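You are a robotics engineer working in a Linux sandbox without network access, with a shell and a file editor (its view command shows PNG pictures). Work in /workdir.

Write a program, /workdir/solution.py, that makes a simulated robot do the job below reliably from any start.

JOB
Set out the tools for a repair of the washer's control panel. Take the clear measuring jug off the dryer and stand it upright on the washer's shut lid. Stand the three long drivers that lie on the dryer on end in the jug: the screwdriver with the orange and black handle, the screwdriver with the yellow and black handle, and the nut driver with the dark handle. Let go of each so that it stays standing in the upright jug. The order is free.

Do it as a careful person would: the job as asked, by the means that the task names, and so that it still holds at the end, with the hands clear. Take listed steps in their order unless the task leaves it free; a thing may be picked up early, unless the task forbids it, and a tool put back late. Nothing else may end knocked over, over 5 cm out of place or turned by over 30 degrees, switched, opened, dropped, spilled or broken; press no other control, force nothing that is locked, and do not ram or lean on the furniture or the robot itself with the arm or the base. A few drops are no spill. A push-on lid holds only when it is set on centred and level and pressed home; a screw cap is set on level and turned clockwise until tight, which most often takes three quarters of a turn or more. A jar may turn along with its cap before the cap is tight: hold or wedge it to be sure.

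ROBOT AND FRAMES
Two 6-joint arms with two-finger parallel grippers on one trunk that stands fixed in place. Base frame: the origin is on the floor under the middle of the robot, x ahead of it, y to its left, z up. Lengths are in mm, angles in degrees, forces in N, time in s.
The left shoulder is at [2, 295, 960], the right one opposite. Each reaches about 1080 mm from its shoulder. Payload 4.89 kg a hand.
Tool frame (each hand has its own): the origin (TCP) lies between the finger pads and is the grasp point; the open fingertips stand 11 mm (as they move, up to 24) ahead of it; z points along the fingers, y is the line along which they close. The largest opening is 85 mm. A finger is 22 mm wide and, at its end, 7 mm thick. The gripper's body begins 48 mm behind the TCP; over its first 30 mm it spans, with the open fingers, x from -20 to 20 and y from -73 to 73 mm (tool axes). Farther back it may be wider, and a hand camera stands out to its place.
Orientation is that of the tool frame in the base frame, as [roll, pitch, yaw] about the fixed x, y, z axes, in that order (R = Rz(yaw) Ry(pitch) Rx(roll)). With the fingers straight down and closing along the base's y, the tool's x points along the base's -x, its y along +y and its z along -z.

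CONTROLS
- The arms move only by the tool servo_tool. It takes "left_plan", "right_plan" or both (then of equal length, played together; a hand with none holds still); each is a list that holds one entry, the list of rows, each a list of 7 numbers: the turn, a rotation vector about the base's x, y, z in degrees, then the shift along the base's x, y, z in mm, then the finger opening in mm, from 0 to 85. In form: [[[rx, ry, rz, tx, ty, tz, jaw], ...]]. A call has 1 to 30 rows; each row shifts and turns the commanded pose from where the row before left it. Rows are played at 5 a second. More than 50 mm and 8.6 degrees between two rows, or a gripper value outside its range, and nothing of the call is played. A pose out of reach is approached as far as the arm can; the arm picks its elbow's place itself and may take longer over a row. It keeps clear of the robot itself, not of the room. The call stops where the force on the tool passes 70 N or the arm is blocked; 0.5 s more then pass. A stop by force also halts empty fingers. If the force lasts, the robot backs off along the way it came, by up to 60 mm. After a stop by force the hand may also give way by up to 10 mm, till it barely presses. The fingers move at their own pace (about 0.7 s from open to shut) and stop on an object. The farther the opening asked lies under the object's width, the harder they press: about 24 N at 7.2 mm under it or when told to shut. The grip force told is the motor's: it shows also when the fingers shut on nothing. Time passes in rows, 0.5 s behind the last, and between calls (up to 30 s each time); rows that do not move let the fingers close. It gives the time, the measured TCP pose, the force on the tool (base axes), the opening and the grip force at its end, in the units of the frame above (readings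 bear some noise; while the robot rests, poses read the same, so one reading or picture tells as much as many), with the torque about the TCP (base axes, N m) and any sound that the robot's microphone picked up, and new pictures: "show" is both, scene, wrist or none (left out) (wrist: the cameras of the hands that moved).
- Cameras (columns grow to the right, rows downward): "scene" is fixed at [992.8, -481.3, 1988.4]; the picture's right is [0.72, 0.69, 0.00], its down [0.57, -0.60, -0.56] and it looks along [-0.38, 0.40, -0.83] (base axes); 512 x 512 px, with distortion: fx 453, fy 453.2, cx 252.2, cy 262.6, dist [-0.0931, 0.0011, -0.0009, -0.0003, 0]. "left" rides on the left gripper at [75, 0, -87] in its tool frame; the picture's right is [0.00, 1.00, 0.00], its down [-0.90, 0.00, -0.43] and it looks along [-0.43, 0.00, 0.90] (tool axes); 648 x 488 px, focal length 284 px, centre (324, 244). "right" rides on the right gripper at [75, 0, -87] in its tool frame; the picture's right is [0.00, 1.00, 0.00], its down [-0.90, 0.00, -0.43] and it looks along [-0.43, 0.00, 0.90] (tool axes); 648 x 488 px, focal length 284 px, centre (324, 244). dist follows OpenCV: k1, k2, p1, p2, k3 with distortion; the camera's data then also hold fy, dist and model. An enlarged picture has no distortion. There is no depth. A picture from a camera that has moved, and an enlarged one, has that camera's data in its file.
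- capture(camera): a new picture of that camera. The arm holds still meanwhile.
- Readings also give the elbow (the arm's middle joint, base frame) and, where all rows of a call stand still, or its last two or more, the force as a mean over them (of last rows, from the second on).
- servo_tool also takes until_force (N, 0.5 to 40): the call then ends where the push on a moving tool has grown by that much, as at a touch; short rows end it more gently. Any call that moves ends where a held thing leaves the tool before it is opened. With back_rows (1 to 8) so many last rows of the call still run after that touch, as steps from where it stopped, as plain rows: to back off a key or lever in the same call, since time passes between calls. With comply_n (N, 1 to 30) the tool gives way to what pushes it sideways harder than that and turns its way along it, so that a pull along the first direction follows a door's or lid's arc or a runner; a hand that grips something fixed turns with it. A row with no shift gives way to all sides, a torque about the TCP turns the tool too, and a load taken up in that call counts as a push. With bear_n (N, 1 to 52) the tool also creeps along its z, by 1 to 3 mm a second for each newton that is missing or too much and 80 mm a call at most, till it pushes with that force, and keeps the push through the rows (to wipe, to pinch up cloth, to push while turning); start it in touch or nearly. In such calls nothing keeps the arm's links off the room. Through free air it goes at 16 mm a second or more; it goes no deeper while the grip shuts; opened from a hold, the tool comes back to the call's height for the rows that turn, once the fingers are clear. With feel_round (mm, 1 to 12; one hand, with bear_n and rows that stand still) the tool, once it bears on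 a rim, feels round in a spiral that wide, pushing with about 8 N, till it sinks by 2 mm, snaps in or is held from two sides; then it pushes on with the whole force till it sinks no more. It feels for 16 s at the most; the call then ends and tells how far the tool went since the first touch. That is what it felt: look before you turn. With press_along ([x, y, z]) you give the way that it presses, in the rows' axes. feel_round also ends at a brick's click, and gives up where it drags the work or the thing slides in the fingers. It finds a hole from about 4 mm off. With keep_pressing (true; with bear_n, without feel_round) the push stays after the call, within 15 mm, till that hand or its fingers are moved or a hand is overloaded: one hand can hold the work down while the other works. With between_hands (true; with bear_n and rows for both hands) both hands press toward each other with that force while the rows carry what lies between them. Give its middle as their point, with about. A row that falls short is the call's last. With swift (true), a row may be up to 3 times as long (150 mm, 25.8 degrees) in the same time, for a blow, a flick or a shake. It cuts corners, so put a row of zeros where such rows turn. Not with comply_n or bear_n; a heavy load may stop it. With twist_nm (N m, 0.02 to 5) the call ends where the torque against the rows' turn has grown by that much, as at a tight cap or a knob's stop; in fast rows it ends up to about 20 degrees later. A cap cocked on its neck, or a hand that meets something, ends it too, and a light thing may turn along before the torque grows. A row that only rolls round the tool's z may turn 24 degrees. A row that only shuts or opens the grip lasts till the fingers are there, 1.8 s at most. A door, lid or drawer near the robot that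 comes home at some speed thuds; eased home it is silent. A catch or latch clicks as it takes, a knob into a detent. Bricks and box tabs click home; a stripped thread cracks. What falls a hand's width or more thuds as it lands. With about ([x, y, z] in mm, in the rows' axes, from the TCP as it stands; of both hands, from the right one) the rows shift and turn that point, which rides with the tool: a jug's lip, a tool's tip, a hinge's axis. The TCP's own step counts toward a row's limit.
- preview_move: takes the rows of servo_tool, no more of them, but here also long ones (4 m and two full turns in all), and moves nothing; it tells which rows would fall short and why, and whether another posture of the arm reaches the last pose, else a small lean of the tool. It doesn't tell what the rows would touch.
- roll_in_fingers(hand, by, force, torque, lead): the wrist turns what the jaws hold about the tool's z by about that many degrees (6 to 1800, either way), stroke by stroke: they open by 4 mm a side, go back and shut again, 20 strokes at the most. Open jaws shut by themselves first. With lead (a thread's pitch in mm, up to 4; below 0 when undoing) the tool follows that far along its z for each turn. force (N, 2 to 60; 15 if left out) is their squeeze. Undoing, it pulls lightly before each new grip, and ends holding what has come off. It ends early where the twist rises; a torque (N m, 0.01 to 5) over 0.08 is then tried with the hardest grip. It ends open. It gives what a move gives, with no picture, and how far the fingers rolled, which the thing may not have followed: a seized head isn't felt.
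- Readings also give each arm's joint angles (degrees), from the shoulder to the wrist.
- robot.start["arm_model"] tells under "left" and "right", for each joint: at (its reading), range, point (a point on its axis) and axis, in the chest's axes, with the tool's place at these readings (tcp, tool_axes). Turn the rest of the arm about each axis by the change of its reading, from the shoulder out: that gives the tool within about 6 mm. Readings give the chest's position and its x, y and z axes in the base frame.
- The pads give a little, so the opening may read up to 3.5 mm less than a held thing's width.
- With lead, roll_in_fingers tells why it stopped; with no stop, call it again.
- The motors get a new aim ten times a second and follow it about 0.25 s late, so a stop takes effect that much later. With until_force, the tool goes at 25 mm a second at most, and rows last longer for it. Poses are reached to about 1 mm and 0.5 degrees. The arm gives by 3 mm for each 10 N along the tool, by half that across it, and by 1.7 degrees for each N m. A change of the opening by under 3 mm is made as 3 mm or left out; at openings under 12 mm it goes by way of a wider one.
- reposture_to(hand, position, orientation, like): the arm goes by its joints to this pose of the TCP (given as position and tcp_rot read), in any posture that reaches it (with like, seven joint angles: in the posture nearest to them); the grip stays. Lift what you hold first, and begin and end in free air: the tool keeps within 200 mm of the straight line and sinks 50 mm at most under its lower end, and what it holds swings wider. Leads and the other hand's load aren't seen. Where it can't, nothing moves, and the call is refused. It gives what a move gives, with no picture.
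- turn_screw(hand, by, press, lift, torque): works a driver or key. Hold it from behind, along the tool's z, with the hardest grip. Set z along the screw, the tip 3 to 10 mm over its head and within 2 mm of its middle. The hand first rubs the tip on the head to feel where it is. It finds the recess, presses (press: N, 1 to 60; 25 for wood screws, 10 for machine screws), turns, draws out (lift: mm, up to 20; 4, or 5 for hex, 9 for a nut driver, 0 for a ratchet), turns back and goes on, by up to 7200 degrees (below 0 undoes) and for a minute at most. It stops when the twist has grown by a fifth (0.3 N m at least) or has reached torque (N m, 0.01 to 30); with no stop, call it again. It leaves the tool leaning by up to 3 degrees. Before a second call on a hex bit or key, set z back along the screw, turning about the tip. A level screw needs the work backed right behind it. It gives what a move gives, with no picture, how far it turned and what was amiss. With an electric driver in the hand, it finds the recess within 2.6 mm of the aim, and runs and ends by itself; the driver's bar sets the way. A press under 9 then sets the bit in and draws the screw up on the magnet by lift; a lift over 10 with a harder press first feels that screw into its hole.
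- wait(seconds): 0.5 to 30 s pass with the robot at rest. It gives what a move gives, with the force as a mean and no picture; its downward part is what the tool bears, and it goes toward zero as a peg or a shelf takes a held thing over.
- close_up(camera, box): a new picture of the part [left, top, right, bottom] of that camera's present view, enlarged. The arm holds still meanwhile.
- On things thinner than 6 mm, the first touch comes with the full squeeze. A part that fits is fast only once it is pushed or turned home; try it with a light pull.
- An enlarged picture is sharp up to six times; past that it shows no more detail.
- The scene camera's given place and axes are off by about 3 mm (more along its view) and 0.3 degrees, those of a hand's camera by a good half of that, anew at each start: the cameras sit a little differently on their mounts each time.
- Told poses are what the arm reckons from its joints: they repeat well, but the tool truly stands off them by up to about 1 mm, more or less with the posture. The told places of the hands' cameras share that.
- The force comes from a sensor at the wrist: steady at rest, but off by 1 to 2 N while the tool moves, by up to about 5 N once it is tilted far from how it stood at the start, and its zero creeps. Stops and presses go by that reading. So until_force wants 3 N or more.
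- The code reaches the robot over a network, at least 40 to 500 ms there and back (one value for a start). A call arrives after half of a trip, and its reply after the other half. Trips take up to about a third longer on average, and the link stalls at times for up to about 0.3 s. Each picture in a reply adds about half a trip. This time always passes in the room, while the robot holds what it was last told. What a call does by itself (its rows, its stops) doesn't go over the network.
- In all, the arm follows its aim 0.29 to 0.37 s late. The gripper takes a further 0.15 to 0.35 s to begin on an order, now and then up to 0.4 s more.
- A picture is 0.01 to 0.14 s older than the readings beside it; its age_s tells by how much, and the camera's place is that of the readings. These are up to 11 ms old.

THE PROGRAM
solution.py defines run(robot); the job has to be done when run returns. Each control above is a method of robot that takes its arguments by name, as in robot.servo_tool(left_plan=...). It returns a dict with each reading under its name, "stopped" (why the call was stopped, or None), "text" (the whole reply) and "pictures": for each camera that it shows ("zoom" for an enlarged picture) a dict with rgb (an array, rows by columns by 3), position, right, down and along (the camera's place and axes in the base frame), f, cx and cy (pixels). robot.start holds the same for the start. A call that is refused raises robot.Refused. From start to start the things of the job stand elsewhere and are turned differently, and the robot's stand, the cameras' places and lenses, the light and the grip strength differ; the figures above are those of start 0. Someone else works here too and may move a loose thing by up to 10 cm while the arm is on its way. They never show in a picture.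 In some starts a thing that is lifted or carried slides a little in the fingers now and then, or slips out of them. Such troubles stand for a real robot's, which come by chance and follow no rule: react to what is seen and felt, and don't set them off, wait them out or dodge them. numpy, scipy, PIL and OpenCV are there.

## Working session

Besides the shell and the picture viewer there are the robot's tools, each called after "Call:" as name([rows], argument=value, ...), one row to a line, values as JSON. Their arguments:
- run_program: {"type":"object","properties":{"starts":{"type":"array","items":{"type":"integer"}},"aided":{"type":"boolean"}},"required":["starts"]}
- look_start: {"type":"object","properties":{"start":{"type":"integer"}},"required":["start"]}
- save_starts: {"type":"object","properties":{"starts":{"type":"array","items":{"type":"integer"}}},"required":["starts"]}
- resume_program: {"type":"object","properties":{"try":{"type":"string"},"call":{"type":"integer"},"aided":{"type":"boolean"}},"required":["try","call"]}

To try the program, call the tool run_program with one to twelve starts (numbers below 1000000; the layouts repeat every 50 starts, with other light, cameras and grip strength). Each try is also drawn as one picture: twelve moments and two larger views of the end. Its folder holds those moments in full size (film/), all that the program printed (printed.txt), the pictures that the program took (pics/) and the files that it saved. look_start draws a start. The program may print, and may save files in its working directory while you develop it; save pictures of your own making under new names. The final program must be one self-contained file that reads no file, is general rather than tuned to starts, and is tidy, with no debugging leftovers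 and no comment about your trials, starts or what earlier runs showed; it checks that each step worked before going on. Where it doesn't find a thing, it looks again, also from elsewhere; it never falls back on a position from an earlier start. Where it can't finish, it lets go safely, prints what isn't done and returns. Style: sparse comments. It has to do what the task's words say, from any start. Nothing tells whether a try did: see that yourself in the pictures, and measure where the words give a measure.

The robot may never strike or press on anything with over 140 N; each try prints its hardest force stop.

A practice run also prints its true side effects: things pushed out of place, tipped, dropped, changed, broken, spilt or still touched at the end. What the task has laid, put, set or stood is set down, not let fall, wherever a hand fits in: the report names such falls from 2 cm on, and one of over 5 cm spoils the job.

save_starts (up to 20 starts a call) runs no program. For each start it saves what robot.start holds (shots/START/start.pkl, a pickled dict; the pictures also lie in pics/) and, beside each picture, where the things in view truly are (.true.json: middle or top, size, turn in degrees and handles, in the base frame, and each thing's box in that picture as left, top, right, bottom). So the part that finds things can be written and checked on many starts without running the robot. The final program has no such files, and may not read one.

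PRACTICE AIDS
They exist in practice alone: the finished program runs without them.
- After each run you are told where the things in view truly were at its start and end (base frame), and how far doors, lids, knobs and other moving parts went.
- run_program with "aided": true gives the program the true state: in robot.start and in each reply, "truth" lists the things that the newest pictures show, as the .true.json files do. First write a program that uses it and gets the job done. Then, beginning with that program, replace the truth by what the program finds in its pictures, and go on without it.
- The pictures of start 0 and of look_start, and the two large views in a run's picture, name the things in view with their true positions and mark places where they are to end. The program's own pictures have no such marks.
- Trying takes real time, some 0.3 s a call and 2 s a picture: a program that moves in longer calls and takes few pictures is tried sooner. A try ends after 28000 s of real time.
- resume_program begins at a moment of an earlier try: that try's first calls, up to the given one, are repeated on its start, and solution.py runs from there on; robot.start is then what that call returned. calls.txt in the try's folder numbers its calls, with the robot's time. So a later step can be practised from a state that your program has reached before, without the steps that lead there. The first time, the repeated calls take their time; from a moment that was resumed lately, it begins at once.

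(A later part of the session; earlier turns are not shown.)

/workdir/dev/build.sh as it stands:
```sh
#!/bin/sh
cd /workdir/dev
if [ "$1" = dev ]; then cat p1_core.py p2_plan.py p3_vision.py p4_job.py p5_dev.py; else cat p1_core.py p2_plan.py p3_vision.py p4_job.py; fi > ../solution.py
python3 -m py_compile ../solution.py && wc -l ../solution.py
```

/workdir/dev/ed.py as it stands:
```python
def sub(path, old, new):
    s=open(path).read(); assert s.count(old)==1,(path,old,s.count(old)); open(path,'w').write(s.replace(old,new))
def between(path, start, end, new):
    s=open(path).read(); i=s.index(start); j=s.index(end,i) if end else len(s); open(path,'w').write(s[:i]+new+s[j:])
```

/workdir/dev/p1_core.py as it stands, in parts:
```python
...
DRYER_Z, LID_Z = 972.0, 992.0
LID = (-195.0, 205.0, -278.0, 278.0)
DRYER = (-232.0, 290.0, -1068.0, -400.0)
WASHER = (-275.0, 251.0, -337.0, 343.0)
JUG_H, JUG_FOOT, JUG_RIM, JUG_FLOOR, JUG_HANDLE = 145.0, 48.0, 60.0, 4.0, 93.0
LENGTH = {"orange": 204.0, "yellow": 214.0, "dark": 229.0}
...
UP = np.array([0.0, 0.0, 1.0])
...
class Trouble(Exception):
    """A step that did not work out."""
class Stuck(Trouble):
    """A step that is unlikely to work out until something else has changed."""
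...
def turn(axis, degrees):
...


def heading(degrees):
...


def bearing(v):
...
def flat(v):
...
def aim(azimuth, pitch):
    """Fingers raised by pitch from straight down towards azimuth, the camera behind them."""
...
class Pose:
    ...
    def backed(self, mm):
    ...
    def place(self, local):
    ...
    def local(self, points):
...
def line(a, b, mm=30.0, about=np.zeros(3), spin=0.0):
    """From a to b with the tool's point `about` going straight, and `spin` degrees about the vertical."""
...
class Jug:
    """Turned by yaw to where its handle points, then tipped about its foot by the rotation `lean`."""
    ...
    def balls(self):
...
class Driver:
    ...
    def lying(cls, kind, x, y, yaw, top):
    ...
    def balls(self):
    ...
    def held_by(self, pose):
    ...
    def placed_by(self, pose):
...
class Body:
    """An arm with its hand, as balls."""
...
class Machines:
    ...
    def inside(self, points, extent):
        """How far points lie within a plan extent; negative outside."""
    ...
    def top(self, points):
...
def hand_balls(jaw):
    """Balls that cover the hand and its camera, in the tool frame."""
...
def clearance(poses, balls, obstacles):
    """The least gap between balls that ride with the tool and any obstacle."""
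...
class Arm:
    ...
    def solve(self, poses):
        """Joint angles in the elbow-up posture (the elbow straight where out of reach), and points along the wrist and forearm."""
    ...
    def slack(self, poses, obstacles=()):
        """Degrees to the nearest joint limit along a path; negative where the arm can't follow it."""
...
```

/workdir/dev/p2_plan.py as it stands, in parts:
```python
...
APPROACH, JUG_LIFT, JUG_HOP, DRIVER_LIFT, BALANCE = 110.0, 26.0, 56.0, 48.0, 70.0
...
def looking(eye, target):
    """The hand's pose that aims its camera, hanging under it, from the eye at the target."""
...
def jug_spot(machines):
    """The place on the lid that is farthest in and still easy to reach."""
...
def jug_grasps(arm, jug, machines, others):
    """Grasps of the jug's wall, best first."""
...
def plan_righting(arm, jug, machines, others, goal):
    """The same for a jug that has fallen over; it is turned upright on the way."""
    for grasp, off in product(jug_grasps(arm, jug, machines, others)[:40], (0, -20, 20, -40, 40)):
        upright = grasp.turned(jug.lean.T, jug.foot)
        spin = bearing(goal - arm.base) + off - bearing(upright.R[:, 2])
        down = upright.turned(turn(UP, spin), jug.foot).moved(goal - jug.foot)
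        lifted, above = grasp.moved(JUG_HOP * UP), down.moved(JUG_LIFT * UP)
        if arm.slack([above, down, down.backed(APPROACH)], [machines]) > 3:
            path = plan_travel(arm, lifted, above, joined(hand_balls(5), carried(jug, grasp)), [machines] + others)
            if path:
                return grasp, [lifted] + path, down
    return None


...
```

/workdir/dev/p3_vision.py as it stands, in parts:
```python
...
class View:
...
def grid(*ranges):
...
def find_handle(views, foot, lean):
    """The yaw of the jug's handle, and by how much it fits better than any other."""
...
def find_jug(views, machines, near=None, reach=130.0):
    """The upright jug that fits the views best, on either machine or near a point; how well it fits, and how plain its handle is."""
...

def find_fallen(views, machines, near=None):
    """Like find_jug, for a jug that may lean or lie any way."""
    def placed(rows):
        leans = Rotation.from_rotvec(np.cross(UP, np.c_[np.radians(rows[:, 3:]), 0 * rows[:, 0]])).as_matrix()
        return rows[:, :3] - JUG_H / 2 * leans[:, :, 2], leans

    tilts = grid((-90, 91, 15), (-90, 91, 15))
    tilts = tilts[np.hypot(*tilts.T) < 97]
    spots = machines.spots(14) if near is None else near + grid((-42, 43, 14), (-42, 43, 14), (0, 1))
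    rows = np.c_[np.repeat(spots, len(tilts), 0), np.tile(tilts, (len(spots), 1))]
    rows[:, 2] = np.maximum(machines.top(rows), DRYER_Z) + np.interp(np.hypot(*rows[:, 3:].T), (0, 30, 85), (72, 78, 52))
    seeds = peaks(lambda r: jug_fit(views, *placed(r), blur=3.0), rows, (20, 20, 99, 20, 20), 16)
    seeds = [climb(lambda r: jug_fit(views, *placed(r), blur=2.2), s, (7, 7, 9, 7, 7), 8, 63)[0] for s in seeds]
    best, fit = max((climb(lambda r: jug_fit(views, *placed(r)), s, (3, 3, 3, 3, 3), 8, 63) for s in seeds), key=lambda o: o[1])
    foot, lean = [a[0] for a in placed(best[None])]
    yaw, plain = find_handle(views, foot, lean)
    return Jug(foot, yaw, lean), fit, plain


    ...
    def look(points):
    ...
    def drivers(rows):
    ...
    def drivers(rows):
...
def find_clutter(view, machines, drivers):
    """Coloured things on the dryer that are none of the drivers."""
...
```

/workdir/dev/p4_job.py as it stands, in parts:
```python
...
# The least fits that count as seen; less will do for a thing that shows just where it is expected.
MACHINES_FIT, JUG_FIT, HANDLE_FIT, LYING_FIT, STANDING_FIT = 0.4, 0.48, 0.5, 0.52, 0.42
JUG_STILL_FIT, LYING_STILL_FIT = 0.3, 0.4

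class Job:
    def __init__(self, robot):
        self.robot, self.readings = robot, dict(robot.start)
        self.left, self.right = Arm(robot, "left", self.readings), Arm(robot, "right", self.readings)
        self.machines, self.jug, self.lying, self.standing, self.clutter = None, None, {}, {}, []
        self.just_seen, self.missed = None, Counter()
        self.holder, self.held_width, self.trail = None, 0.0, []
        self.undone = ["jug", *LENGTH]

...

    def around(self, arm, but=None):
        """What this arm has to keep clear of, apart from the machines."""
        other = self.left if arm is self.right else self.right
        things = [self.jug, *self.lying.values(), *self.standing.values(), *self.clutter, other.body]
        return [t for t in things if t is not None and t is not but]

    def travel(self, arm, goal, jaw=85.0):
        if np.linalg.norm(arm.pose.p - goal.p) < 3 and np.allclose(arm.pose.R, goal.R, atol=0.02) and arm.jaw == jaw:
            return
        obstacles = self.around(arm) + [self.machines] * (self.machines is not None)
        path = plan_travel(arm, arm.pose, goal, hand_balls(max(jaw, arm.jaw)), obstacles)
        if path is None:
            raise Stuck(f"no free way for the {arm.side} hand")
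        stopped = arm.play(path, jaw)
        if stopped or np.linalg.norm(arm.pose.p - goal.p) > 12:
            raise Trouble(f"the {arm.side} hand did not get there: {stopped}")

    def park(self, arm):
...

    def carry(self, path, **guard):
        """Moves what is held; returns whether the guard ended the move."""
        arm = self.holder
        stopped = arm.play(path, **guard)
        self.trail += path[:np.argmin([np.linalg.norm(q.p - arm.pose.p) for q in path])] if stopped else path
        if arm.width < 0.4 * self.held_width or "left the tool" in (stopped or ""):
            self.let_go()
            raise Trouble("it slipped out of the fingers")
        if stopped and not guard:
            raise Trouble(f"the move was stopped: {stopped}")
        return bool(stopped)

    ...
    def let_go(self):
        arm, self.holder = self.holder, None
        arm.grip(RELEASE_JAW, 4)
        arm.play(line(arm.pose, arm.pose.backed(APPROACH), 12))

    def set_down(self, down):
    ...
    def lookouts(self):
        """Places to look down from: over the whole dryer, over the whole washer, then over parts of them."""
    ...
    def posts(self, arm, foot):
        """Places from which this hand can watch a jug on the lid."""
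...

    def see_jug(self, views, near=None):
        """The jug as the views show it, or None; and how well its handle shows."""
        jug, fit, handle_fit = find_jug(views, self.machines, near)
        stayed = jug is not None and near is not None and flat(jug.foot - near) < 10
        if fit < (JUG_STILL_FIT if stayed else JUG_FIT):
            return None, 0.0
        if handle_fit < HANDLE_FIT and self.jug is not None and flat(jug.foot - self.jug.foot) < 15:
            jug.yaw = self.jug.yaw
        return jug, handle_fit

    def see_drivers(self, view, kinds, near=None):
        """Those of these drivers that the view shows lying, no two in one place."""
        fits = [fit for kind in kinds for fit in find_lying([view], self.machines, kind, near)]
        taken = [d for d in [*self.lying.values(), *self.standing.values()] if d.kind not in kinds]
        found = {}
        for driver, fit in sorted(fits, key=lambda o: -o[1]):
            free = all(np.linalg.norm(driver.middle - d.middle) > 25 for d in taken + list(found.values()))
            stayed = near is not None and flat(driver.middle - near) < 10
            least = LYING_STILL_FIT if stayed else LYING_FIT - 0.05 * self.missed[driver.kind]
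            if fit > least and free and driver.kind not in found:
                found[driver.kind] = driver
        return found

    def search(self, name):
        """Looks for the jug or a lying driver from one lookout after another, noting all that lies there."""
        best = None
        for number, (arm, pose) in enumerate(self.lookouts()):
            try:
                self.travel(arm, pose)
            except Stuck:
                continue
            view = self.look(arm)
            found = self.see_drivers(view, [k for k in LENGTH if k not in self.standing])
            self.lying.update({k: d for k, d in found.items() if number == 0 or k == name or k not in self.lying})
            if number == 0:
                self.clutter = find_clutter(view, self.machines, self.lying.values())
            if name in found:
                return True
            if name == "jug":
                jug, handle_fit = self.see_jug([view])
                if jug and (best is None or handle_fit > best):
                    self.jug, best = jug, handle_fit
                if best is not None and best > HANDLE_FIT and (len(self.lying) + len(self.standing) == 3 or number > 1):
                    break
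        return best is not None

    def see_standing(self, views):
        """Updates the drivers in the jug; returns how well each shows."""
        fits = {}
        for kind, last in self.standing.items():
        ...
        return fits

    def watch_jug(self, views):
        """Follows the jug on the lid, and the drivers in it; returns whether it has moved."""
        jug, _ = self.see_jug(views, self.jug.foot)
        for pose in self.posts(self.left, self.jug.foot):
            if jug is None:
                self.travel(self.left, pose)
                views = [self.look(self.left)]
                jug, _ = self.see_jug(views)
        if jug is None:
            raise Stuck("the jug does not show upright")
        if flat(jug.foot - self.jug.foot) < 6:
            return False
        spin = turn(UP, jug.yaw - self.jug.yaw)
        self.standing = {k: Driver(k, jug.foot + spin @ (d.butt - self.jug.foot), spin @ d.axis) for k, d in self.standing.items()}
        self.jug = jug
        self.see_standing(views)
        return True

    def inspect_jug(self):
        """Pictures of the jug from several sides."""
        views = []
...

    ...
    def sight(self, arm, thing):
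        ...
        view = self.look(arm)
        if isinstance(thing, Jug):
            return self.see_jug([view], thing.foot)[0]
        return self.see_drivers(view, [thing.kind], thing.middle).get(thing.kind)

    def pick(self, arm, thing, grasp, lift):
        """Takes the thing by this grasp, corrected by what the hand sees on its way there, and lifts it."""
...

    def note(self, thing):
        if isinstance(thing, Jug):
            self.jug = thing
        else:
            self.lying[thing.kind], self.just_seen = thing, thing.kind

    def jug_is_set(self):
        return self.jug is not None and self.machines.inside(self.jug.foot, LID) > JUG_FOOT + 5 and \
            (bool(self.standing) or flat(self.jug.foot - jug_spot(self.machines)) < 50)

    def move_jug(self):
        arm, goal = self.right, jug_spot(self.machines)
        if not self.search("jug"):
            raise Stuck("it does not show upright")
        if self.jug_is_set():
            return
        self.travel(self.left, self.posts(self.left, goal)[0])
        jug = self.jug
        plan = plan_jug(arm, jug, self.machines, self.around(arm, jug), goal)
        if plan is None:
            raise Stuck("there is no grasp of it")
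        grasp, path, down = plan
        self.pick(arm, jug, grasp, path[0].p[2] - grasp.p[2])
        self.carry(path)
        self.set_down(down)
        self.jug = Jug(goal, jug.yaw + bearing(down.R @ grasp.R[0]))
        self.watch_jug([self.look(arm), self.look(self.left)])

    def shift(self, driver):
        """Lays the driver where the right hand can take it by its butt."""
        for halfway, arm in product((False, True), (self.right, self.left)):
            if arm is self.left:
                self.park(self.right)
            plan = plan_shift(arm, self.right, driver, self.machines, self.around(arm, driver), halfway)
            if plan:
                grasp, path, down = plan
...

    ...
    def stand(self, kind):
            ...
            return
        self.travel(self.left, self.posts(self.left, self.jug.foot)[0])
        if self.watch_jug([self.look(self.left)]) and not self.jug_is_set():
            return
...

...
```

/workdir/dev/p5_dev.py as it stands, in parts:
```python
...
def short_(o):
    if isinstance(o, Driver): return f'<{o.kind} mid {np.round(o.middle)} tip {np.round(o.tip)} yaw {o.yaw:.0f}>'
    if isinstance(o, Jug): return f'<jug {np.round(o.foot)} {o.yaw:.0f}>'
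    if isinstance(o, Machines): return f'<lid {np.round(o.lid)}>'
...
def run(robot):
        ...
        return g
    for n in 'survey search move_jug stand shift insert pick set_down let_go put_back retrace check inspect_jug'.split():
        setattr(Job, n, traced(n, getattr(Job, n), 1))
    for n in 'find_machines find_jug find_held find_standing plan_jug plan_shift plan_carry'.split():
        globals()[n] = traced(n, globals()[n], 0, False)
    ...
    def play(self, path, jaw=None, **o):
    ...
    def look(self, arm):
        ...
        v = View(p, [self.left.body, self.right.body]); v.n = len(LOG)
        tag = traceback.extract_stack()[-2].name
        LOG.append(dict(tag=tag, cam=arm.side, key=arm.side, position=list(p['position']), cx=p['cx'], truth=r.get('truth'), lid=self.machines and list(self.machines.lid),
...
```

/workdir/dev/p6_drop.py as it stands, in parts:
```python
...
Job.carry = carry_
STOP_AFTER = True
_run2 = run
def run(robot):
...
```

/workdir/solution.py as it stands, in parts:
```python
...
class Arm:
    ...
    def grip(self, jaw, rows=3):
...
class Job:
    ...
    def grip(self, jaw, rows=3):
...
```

View /tmp/m.png

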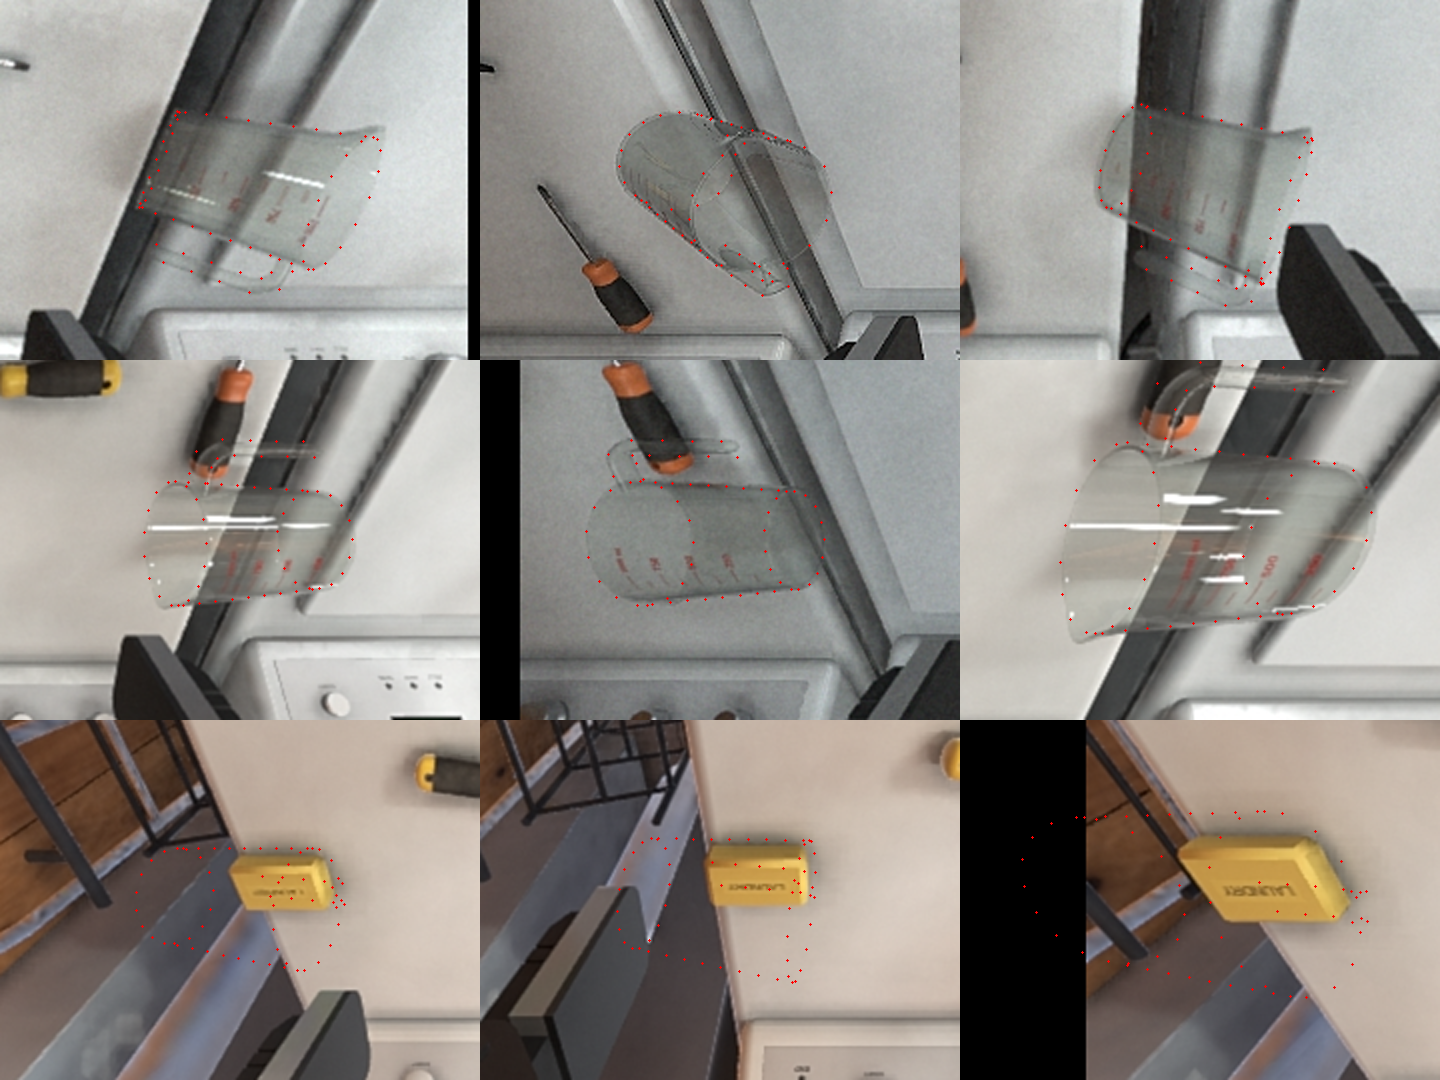

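```bash
cd /workdir/dev; python3 - <<'E'
from ed import *
sub('p3_vision.py','def find_fallen(views, machines, near=None):','def find_fallen(views, machines):')
sub('p3_vision.py','''    tilts = tilts[np.hypot(*tilts.T) < 97]
    spots = machines.spots(14) if near is None else near + grid((-42, 43, 14), (-42, 43, 14), (0, 1))
''','''    tilts, spots = tilts[np.hypot(*tilts.T) < 97], machines.spots(14, 32)
    spots = spots[machines.inside(spots, (WASHER[0], DRYER[1], DRYER[2], WASHER[3])) > 25]
''')
sub('p3_vision.py','rows, (20, 20, 99, 20, 20), 16)','rows, (45, 45, 99, 50, 50), 24)')
between('p4_job.py','MACHINES_FIT, JUG_FIT','class Job','''MACHINES_FIT, JUG_FIT, LYING_FIT, STANDING_FIT = 0.4, 0.53, 0.52, 0.42
JUG_STILL_FIT, LYING_STILL_FIT = 0.3, 0.4
JUG_PLAIN, HANDLE_PLAIN = 0.68, 0.22


''')
sub('p4_job.py','        self.just_seen, self.missed = None, Counter()\n','        self.just_seen, self.missed, self.jug_lost = None, Counter(), False\n')
sub('p4_job.py','''    def around(self, arm, but=None):
        """What this arm has to keep clear of, apart from the machines."""
        other = self.left if arm is self.right else self.right
        things = [self.jug, *self.lying.values(), *self.standing.values(), *self.clutter, other.body]
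''','''    def other(self, arm):
        return self.left if arm is self.right else self.right

    def around(self, arm, but=None):
        """What this arm has to keep clear of, apart from the machines."""
        things = [self.jug, *self.lying.values(), *self.standing.values(), *self.clutter, self.other(arm).body]
''')
sub('p4_job.py','''        if path is None:
            raise Stuck(f"no free way''','''        if path is None or clearance([goal], hand_balls(jaw), [self.other(arm).body]) < 10:
            raise Stuck(f"no free way''')
sub('p4_job.py','''        arm.play(line(arm.pose, arm.pose.backed(APPROACH), 12))
''','''        clear = next((q for q in map(arm.pose.backed, (APPROACH, 95, 80)) if arm.slack([q]) > -8), arm.pose.backed(65))
        arm.play(line(arm.pose, clear, 12))
''')
between('p4_job.py','    def see_jug(','    def see_drivers(','''    def see_jug(self, views, near=None):
        """The upright jug as the views show it, or None."""
        jug, fit, plain = find_jug(views, self.machines, near)
        moved = flat(jug.foot - self.jug.foot)
        if plain < HANDLE_PLAIN and moved < 15:
            jug.yaw = self.jug.yaw
        return jug if fit > (JUG_STILL_FIT if moved < 10 else JUG_FIT) else None

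''')
between('p4_job.py','    def search(self, name):','    def see_standing(','''    def views_from(self, places):
        """A view from each of these places that its hand can get to."""
        for arm, pose in places:
            try:
                self.travel(arm, pose)
            except Stuck:
                continue
            yield self.look(arm)

    def scan(self, wanted=None):
        """Looks down from one lookout after another, noting all that lies there; yields each view and its drivers."""
        for number, view in enumerate(self.views_from(self.lookouts())):
            found = self.see_drivers(view, [k for k in LENGTH if k not in self.standing])
            self.lying.update({k: d for k, d in found.items() if number == 0 or k == wanted or k not in self.lying})
            if number == 0:
                self.clutter = find_clutter(view, self.machines, self.lying.values())
            yield view, found

    def search(self, kind):
        return any(kind in found for _, found in self.scan(kind))

    def search_jug(self):
        """Finds the jug, upright or fallen, and goes nearer until its handle shows plainly."""
        views, fit = [], 0.0
        for view, _ in self.scan():
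            views.append(view)
            jug, fit, plain = find_jug(views, self.machines)
            if fit > JUG_PLAIN and (len(self.lying) + len(self.standing) == 3 or len(views) > 2):
                break
        if views and fit <= JUG_PLAIN:
            fallen = find_fallen(views, self.machines)
            if fallen[1] > max(fit + 0.15, JUG_PLAIN):
                jug, fit, plain = fallen
        if fit < JUG_FIT:
            raise Stuck("it was not found")
        self.note(jug)
        poses = [looking(jug.middle + 210 * heading(azimuth) + 260 * UP, jug.middle) for azimuth in (185, 230, 140, 260)]
        nearer = self.views_from((self.right, pose) for pose in poses if self.right.slack([pose], [self.machines]) > 0)
        while plain < HANDLE_PLAIN and (view := next(nearer, None)):
            views.append(view)
            jug.yaw, plain = find_handle(views, jug.foot, jug.lean)

''')
between('p4_job.py','    def watch_jug(','    def inspect_jug(','''    def watch_jug(self, views):
        """Follows the jug on the lid, and the drivers in it; returns whether it has moved."""
        jug = self.see_jug(views, self.jug.foot)
        elsewhere = self.views_from((self.left, pose) for pose in self.posts(self.left, self.jug.foot))
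        while jug is None and (view := next(elsewhere, None)):
            views = [view]
            jug = self.see_jug(views)
        if jug is None:
            self.jug_lost = True
            raise Trouble("the jug does not show upright")
        if flat(jug.foot - self.jug.foot) < 6:
            return False
        self.note(jug)
        self.see_standing(views)
        return True

''')
sub('p4_job.py','''        view = self.look(arm)
        if isinstance(thing, Jug):
            return self.see_jug([view], thing.foot)[0]
        return self.see_drivers(view, [thing.kind], thing.middle).get(thing.kind)
''','''        if isinstance(thing, Jug):
            return thing if thing.fallen else self.see_jug([self.look(arm)], thing.foot)
        return self.see_drivers(self.look(arm), [thing.kind], thing.middle).get(thing.kind)
''')
between('p4_job.py','    def note(self, thing):','    def shift(self','''    def note(self, thing):
        """Remembers where a thing now is; drivers in the jug go along with it."""
        if isinstance(thing, Driver):
            self.lying[thing.kind], self.just_seen = thing, thing.kind
            return
        for kind, driver in list(self.standing.items()):
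            old, new = (Pose(jug.foot, turn(UP, jug.yaw)) for jug in (self.jug, thing))
            self.standing[kind] = driver.held_by(old).placed_by(new)
        if thing.fallen:
            self.standing.clear()
        self.jug, self.jug_lost = thing, False

    def jug_is_set(self):
        if self.jug is None or self.jug_lost or self.jug.fallen or self.machines.inside(self.jug.foot, LID) < JUG_FOOT + 5:
            return False
        return bool(self.standing) or flat(self.jug.foot - jug_spot(self.machines)) < 50

    def move_jug(self):
        arm, goal = self.right, jug_spot(self.machines)
        self.search_jug()
        if self.jug_is_set():
            return
        self.travel(self.left, self.posts(self.left, goal)[0])
        jug = self.jug
        plan = (plan_righting if jug.fallen else plan_jug)(arm, jug, self.machines, self.around(arm, jug), goal)
        if plan is None:
            raise Stuck("there is no grasp of it")
        grasp, path, down = plan
        self.pick(arm, jug, grasp, path[0].p[2] - grasp.p[2])
        self.carry(path)
        self.set_down(down)
        self.note(Jug(goal, bearing(down.R @ grasp.R.T @ jug.lean @ heading(jug.yaw))))
        self.watch_jug([self.look(arm), self.look(self.left)])

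''')
sub('p5_dev.py',"'survey search move_jug","'survey search search_jug move_jug")
sub('p5_dev.py',"'find_machines find_jug find_held","'find_machines find_jug find_fallen plan_righting find_held")
sub('p5_dev.py',"{o.yaw:.0f}>'\n    if isinstance(o, Machines)","{o.yaw:.0f}{\" axis \" + str(np.round(o.lean[:, 2] * 100)) if o.fallen else \"\"}>'\n    if isinstance(o, Machines)")
sub('p5_dev.py',"tag = traceback.extract_stack()[-2].name","tag = next(f.name for f in traceback.extract_stack()[-2::-1] if f.name not in ('views_from', 'scan', '<genexpr>')).replace('search_jug', 'search')")
E
./build.sh dev; python3 --version
cat > t36.py <<'E'
from vlib import *
# righting plans for jugs that lie anywhere, any way
rng=np.random.default_rng(int(sys.argv[1])); arm=Arm(None,'right',{}); res=Counter()
for n in range(int(sys.argv[2])):
    M=Machines(np.array([rng.choice([683,733]),rng.choice([299,349,399,449,499,549]),992.])); goal=jug_spot(M)
    az=rng.choice([-90,90,rng.uniform(-180,180)]); tilt=rng.choice([86,86,59,15])
    lean=turn(heading(az+90),tilt); mid=M.lid+[rng.uniform(-120,170),rng.uniform(-520,-250),0]
    yaw=az+rng.choice([-1,1])*rng.uniform(60,85)
    J=Jug(mid-JUG_H/2*lean[:,2],yaw,lean); p,r=J.balls(); J.foot[2]-=(p[:,2]-r-np.maximum(M.top(p),DRYER_Z)).min()
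    left=Arm(None,'left',{}); q=looking(goal+370*heading(120)+350*UP,goal+140*UP); b=hand_balls(85); body=Body(np.r_[q.place(b[0]),left.solve([q])[1][0]],np.r_[b[1],[62.]*5])
    t=time.time(); G=jug_grasps(arm,J,M,[body]); pl=plan_righting(arm,J,M,[body],goal); t=time.time()-t
    res[bool(pl)]+=1
    print(n,'az %.0f tilt %d'%(az,tilt),J.middle,len(G),pl and ('rows %d'%len(pl[1]),pl[0].R[:,2],'top %.0f'%max(q.place(pl[0].local(J.middle))[2] for q in pl[1]),'minx %.0f'%min(q.place(pl[0].local(J.middle))[0]-M.lid[0] for q in pl[1])),'%.1fs'%t,flush=True)
print(res)
E
python3 t36.py 0 40
```

```text
1615 ../solution.py
Python 3.13.15
0 az -90 tilt 86 [ 617.8  148.6 1046.5] 62 ('rows 23', array([ 0.4,  0.9, -0.3]), 'top 1163', 'minx -133') 0.2s
1 az 16 tilt 59 [ 849.6   29.7 1048.8] 0 None 0.2s
2 az 83 tilt 86 [ 863.3  -74.8 1026.8] 0 None 0.2s
3 az -90 tilt 86 [ 750.7   45.2 1027.2] 49 ('rows 23', array([ 0.5,  0.8, -0.4]), 'top 1150', 'minx -78') 0.2s
4 az 90 tilt 59 [ 751.6  214.9 1050. ] 0 None 0.2s
5 az 9 tilt 86 [ 703.9  169.2 1046.5] 0 None 0.2s
6 az -90 tilt 86 [ 785.3  -29.8 1027.2] 32 ('rows 22', array([ 0.6,  0.7, -0.3]), 'top 1150', 'minx -95') 0.2s
7 az -90 tilt 86 [ 804.5   41.5 1046.5] 32 ('rows 27', array([-0.2,  0.8, -0.6]), 'top 1151', 'minx -65') 0.2s
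8 az -159 tilt 86 [ 656.6  150.6 1026.6] 59 ('rows 28', array([ 0.9, -0.2, -0.4]), 'top 1150', 'minx -104') 0.3s
9 az -90 tilt 15 [ 639.3  135.7 1053.6] 189 ('rows 9', array([ 0.4,  0.4, -0.8]), 'top 1112', 'minx -94') 0.3s
10 az -108 tilt 15 [ 718.9    7.5 1053.4] 215 ('rows 10', array([ 0.5,  0.1, -0.9]), 'top 1120', 'minx -80') 0.3s
11 az 90 tilt 86 [ 736.3   46.5 1027.2] 0 None 0.2s
12 az -14 tilt 15 [ 757.3  171.9 1053.3] 28 ('rows 10', array([-0.1,  0.7, -0.7]), 'top 1150', 'minx -93') 0.2s
13 az 76 tilt 15 [ 646.3   25.8 1053.3] 123 ('rows 9', array([ 0.2, -0.3, -0.9]), 'top 1109', 'minx -87') 0.3s
14 az -90 tilt 15 [ 897.5  287.4 1067.9] 0 None 0.2s
15 az 116 tilt 86 [ 630.4   95.5 1047.1] 16 ('rows 20', array([ 0.7, -0.6, -0.5]), 'top 1221', 'minx -100') 0.2s
16 az 90 tilt 86 [ 883.  -160.1 1027.2] 4 ('rows 18', array([ 0.6, -0.7, -0.4]), 'top 1150', 'minx -82') 0.2s
17 az -90 tilt 86 [ 832.8   67.4 1027.2] 30 ('rows 22', array([ 0.5,  0.8, -0.3]), 'top 1150', 'minx -94') 0.2s
18 az 90 tilt 86 [ 662.8 -104.8 1027.2] 4 ('rows 19', array([ 0.4, -0.8, -0.5]), 'top 1220', 'minx -69') 0.2s
19 az -90 tilt 86 [ 678.5   12.6 1027.2] 53 ('rows 21', array([ 0.4,  0.8, -0.4]), 'top 1150', 'minx -94') 0.2s
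20 az 19 tilt 15 [ 775.5    6.9 1053.4] 34 ('rows 11', array([-0.1,  0.5, -0.9]), 'top 1151', 'minx -94') 0.2s
21 az 90 tilt 59 [ 723.3  139.4 1050. ] 0 None 0.2s
22 az -90 tilt 15 [ 625.5    1.1 1056.5] 262 ('rows 7', array([ 0.3,  0.3, -0.9]), 'top 1117', 'minx -108') 0.3s
23 az -90 tilt 86 [ 752.3 -147.1 1027.2] 38 ('rows 31', array([-0.3,  0.9, -0.4]), 'top 1220', 'minx -69') 0.2s
24 az -90 tilt 15 [ 630.2  131.8 1053.6] 192 None 0.3s
25 az 99 tilt 86 [ 641.3  112.  1046.5] 1 ('rows 20', array([ 0.7, -0.5, -0.4]), 'top 1220', 'minx -100') 0.2s
26 az 90 tilt 15 [ 654.6  -21.7 1053.6] 162 ('rows 9', array([ 0.2, -0.1, -1. ]), 'top 1110', 'minx -80') 0.3s
27 az 165 tilt 59 [ 830.    61.4 1058.9] 173 ('rows 13', array([ 0.9,  0. , -0.4]), 'top 1150', 'minx -82') 0.3s
28 az -90 tilt 59 [ 661.4 -114.2 1050. ] 235 ('rows 19', array([ 0.2,  0.7, -0.6]), 'top 1150', 'minx -72') 0.3s
29 az 90 tilt 15 [ 764.8    3.  1053.6] 85 ('rows 9', array([ 0.4, -0.2, -0.9]), 'top 1110', 'minx -80') 0.2s
30 az 90 tilt 15 [ 846.7   88.3 1053.6] 18 ('rows 12', array([ 0.6, -0.3, -0.7]), 'top 1150', 'minx -96') 0.2s
31 az -110 tilt 59 [ 737.6  138.9 1069.4] 239 ('rows 16', array([ 0.5,  0.7, -0.5]), 'top 1150', 'minx -80') 0.3s
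32 az -90 tilt 86 [ 725.5 -104.  1027.2] 49 ('rows 22', array([ 0.4,  0.7, -0.6]), 'top 1150', 'minx -95') 0.2s
33 az 90 tilt 86 [ 877.7   35.8 1047.2] 0 None 0.2s
34 az -90 tilt 86 [ 815.   -49.8 1027.2] 43 ('rows 22', array([ 0.5,  0.7, -0.4]), 'top 1150', 'minx -47') 0.2s
35 az -66 tilt 86 [ 696.5  -34.  1027. ] 27 ('rows 24', array([-0.1,  0.8, -0.6]), 'top 1220', 'minx -80') 0.2s
36 az -90 tilt 86 [ 797.4  -89.  1027.2] 39 ('rows 22', array([ 0.5,  0.7, -0.4]), 'top 1150', 'minx -47') 0.2s
37 az 108 tilt 59 [ 848.9   -8.2 1049.2] 51 ('rows 14', array([ 0.7, -0.5, -0.5]), 'top 1165', 'minx -82') 0.2s
38 az 90 tilt 15 [ 673.7  116.9 1053.6] 67 ('rows 13', array([ 0.5, -0.3, -0.8]), 'top 1150', 'minx -95') 0.2s
39 az 90 tilt 86 [ 638.2  -29.7 1047.2] 3 ('rows 20', array([ 0.5, -0.6, -0.6]), 'top 1220', 'minx -114') 0.2s
Counter({True: 31, False: 9})
```

```bash
cd /workdir/dev; python3 - <<'E'
from ed import *
sub('p2_plan.py','product(jug_grasps(arm, jug, machines, others)[:40], (0, -20, 20, -40, 40))','product(jug_grasps(arm, jug, machines, others), (0, -20, 20, -40, 40))')
between('p4_job.py','    def move_jug(self):','        grasp, path, down = plan\n        self.pick(arm, jug','''    def move_jug(self):
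        self.search_jug()
        if self.jug_is_set():
            return
        jug, goal = self.jug, jug_spot(self.machines)
        for arm, waiting in ((self.right, self.posts(self.left, goal)[0]), (self.left, self.lookouts()[0][1])):
            self.travel(self.other(arm), waiting)
            plan = (plan_righting if jug.fallen else plan_jug)(arm, jug, self.machines, self.around(arm, jug), goal)
            if plan:
                break
        else:
            raise Stuck("there is no grasp of it")
''')
sub('p4_job.py','''        self.watch_jug([self.look(arm), self.look(self.left)])

    def shift''','''        self.watch_jug([self.look(self.right), self.look(self.left)])

    def shift''')
sub('t36.py',"    res[bool(pl)]+=1\n","""    if not pl:
        q=Pose(M.lid+[-185,-735,408],aim(0,13)); body=Body(np.r_[q.place(b[0]),arm.solve([q])[1][0]],np.r_[b[1],[62.]*5]); pl=plan_righting(left,J,M,[body],goal); print('LEFT',end=' ')
    else: res['right']+=1; continue
    res[bool(pl)]+=1
""")
E
python3 t36.py 0 60
```

```text
LEFT 1 az 16 tilt 59 [ 849.6   29.7 1048.8] 0 None 0.2s
LEFT 2 az 83 tilt 86 [ 863.3  -74.8 1026.8] 0 ('rows 17', array([ 0.5, -0.8, -0.4]), 'top 1150', 'minx -70') 0.2s
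LEFT 4 az 90 tilt 59 [ 751.6  214.9 1050. ] 0 ('rows 22', array([-0.2, -0.7, -0.7]), 'top 1119', 'minx -80') 0.2s
LEFT 5 az 9 tilt 86 [ 703.9  169.2 1046.5] 0 None 0.2s
LEFT 11 az 90 tilt 86 [ 736.3   46.5 1027.2] 0 ('rows 17', array([ 0.6, -0.7, -0.4]), 'top 1150', 'minx -102') 0.2s
LEFT 14 az -90 tilt 15 [ 897.5  287.4 1067.9] 0 ('rows 8', array([ 0.4,  0.2, -0.9]), 'top 1127', 'minx -80') 0.2s
LEFT 21 az 90 tilt 59 [ 723.3  139.4 1050. ] 0 ('rows 13', array([ 0.2, -0.8, -0.6]), 'top 1150', 'minx -103') 0.2s
LEFT 33 az 90 tilt 86 [ 877.7   35.8 1047.2] 0 ('rows 17', array([ 0.6, -0.7, -0.2]), 'top 1150', 'minx -86') 0.2s
LEFT 45 az 90 tilt 86 [ 598.6   31.1 1047.2] 0 ('rows 32', array([-0.5, -0.8, -0.3]), 'top 1163', 'minx -105') 0.2s
LEFT 48 az 90 tilt 59 [ 649.9  175.1 1050. ] 0 ('rows 16', array([ 0.2, -0.7, -0.7]), 'top 1166', 'minx -112') 0.2s
LEFT 49 az 23 tilt 86 [ 823.7   52.2 1026.8] 0 None 0.2s
LEFT 51 az 90 tilt 59 [ 869.2   42.1 1050. ] 0 ('rows 15', array([ 0.2, -0.7, -0.6]), 'top 1150', 'minx -86') 0.2s
LEFT 52 az 90 tilt 86 [ 819.8   22.5 1047.2] 0 ('rows 24', array([-0.2, -0.8, -0.6]), 'top 1157', 'minx -87') 0.2s
LEFT 58 az 7 tilt 86 [ 574.8  -68.6 1026.8] 0 ('rows 21', array([-0.6, -0.8, -0.3]), 'top 1151', 'minx -126') 0.2s
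Counter({'right': 46, True: 11, False: 3})
```

```bash
cd /workdir/dev; python3 - <<'E'
from ed import *
sub('p4_job.py','''        for arm, waiting in ((self.right, self.posts(self.left, goal)[0]), (self.left, self.lookouts()[0][1])):
            self.travel(self.other(arm), waiting)
''','''        for arm in (self.right, self.left):
            self.make_way(arm)
''')
sub('p4_job.py','''    def carry(self, path, **guard):''','''    def make_way(self, arm):
        """Sends the other hand out of this one's way; the left one watches the jug's place meanwhile."""
        if arm is self.left:
            self.park(self.right)
        else:
            self.travel(self.left, self.posts(self.left, self.jug.foot if self.jug_is_set() else jug_spot(self.machines))[0])

    def carry(self, path, **guard):''')
sub('p4_job.py','''            if arm is self.left:
                self.park(self.right)
            plan = plan_shift''','''            self.make_way(arm)
            plan = plan_shift''')
sub('p4_job.py','''        self.travel(self.left, self.posts(self.left, self.jug.foot)[0])
        if self.watch_jug([self.look(self.left)]) and''','''        self.make_way(arm)
        if self.watch_jug([self.look(self.left)]) and''')
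between('p6_drop.py','        want =','        raise Trouble','''        rng = np.random.default_rng(int(abs(self.jug.foot[0] * 1000))); moving = rng.random() < 0.6
        want = rng.uniform(-390, -340) if moving else rng.uniform(-318, -292)
        n = int(np.argmin(np.abs(np.array(ys) - want)))
        print('drop at', ys[n], 'moving', moving)
        if moving:
            arm.play(path[:n - 1])
            arm.play(path[n - 1:n + 5], 30)
        else:
            arm.play(path[:n + 1])
            arm.grip(60, 4)
        self.let_go()
''')
sub('p6_drop.py','STOP_AFTER = True\n','''def stand_(self, kind): raise SystemExit
Job.stand = stand_
''')
E
./build.sh dev; cat p6_drop.py >> ../solution.py
```

```text
1623 ../solution.py
```

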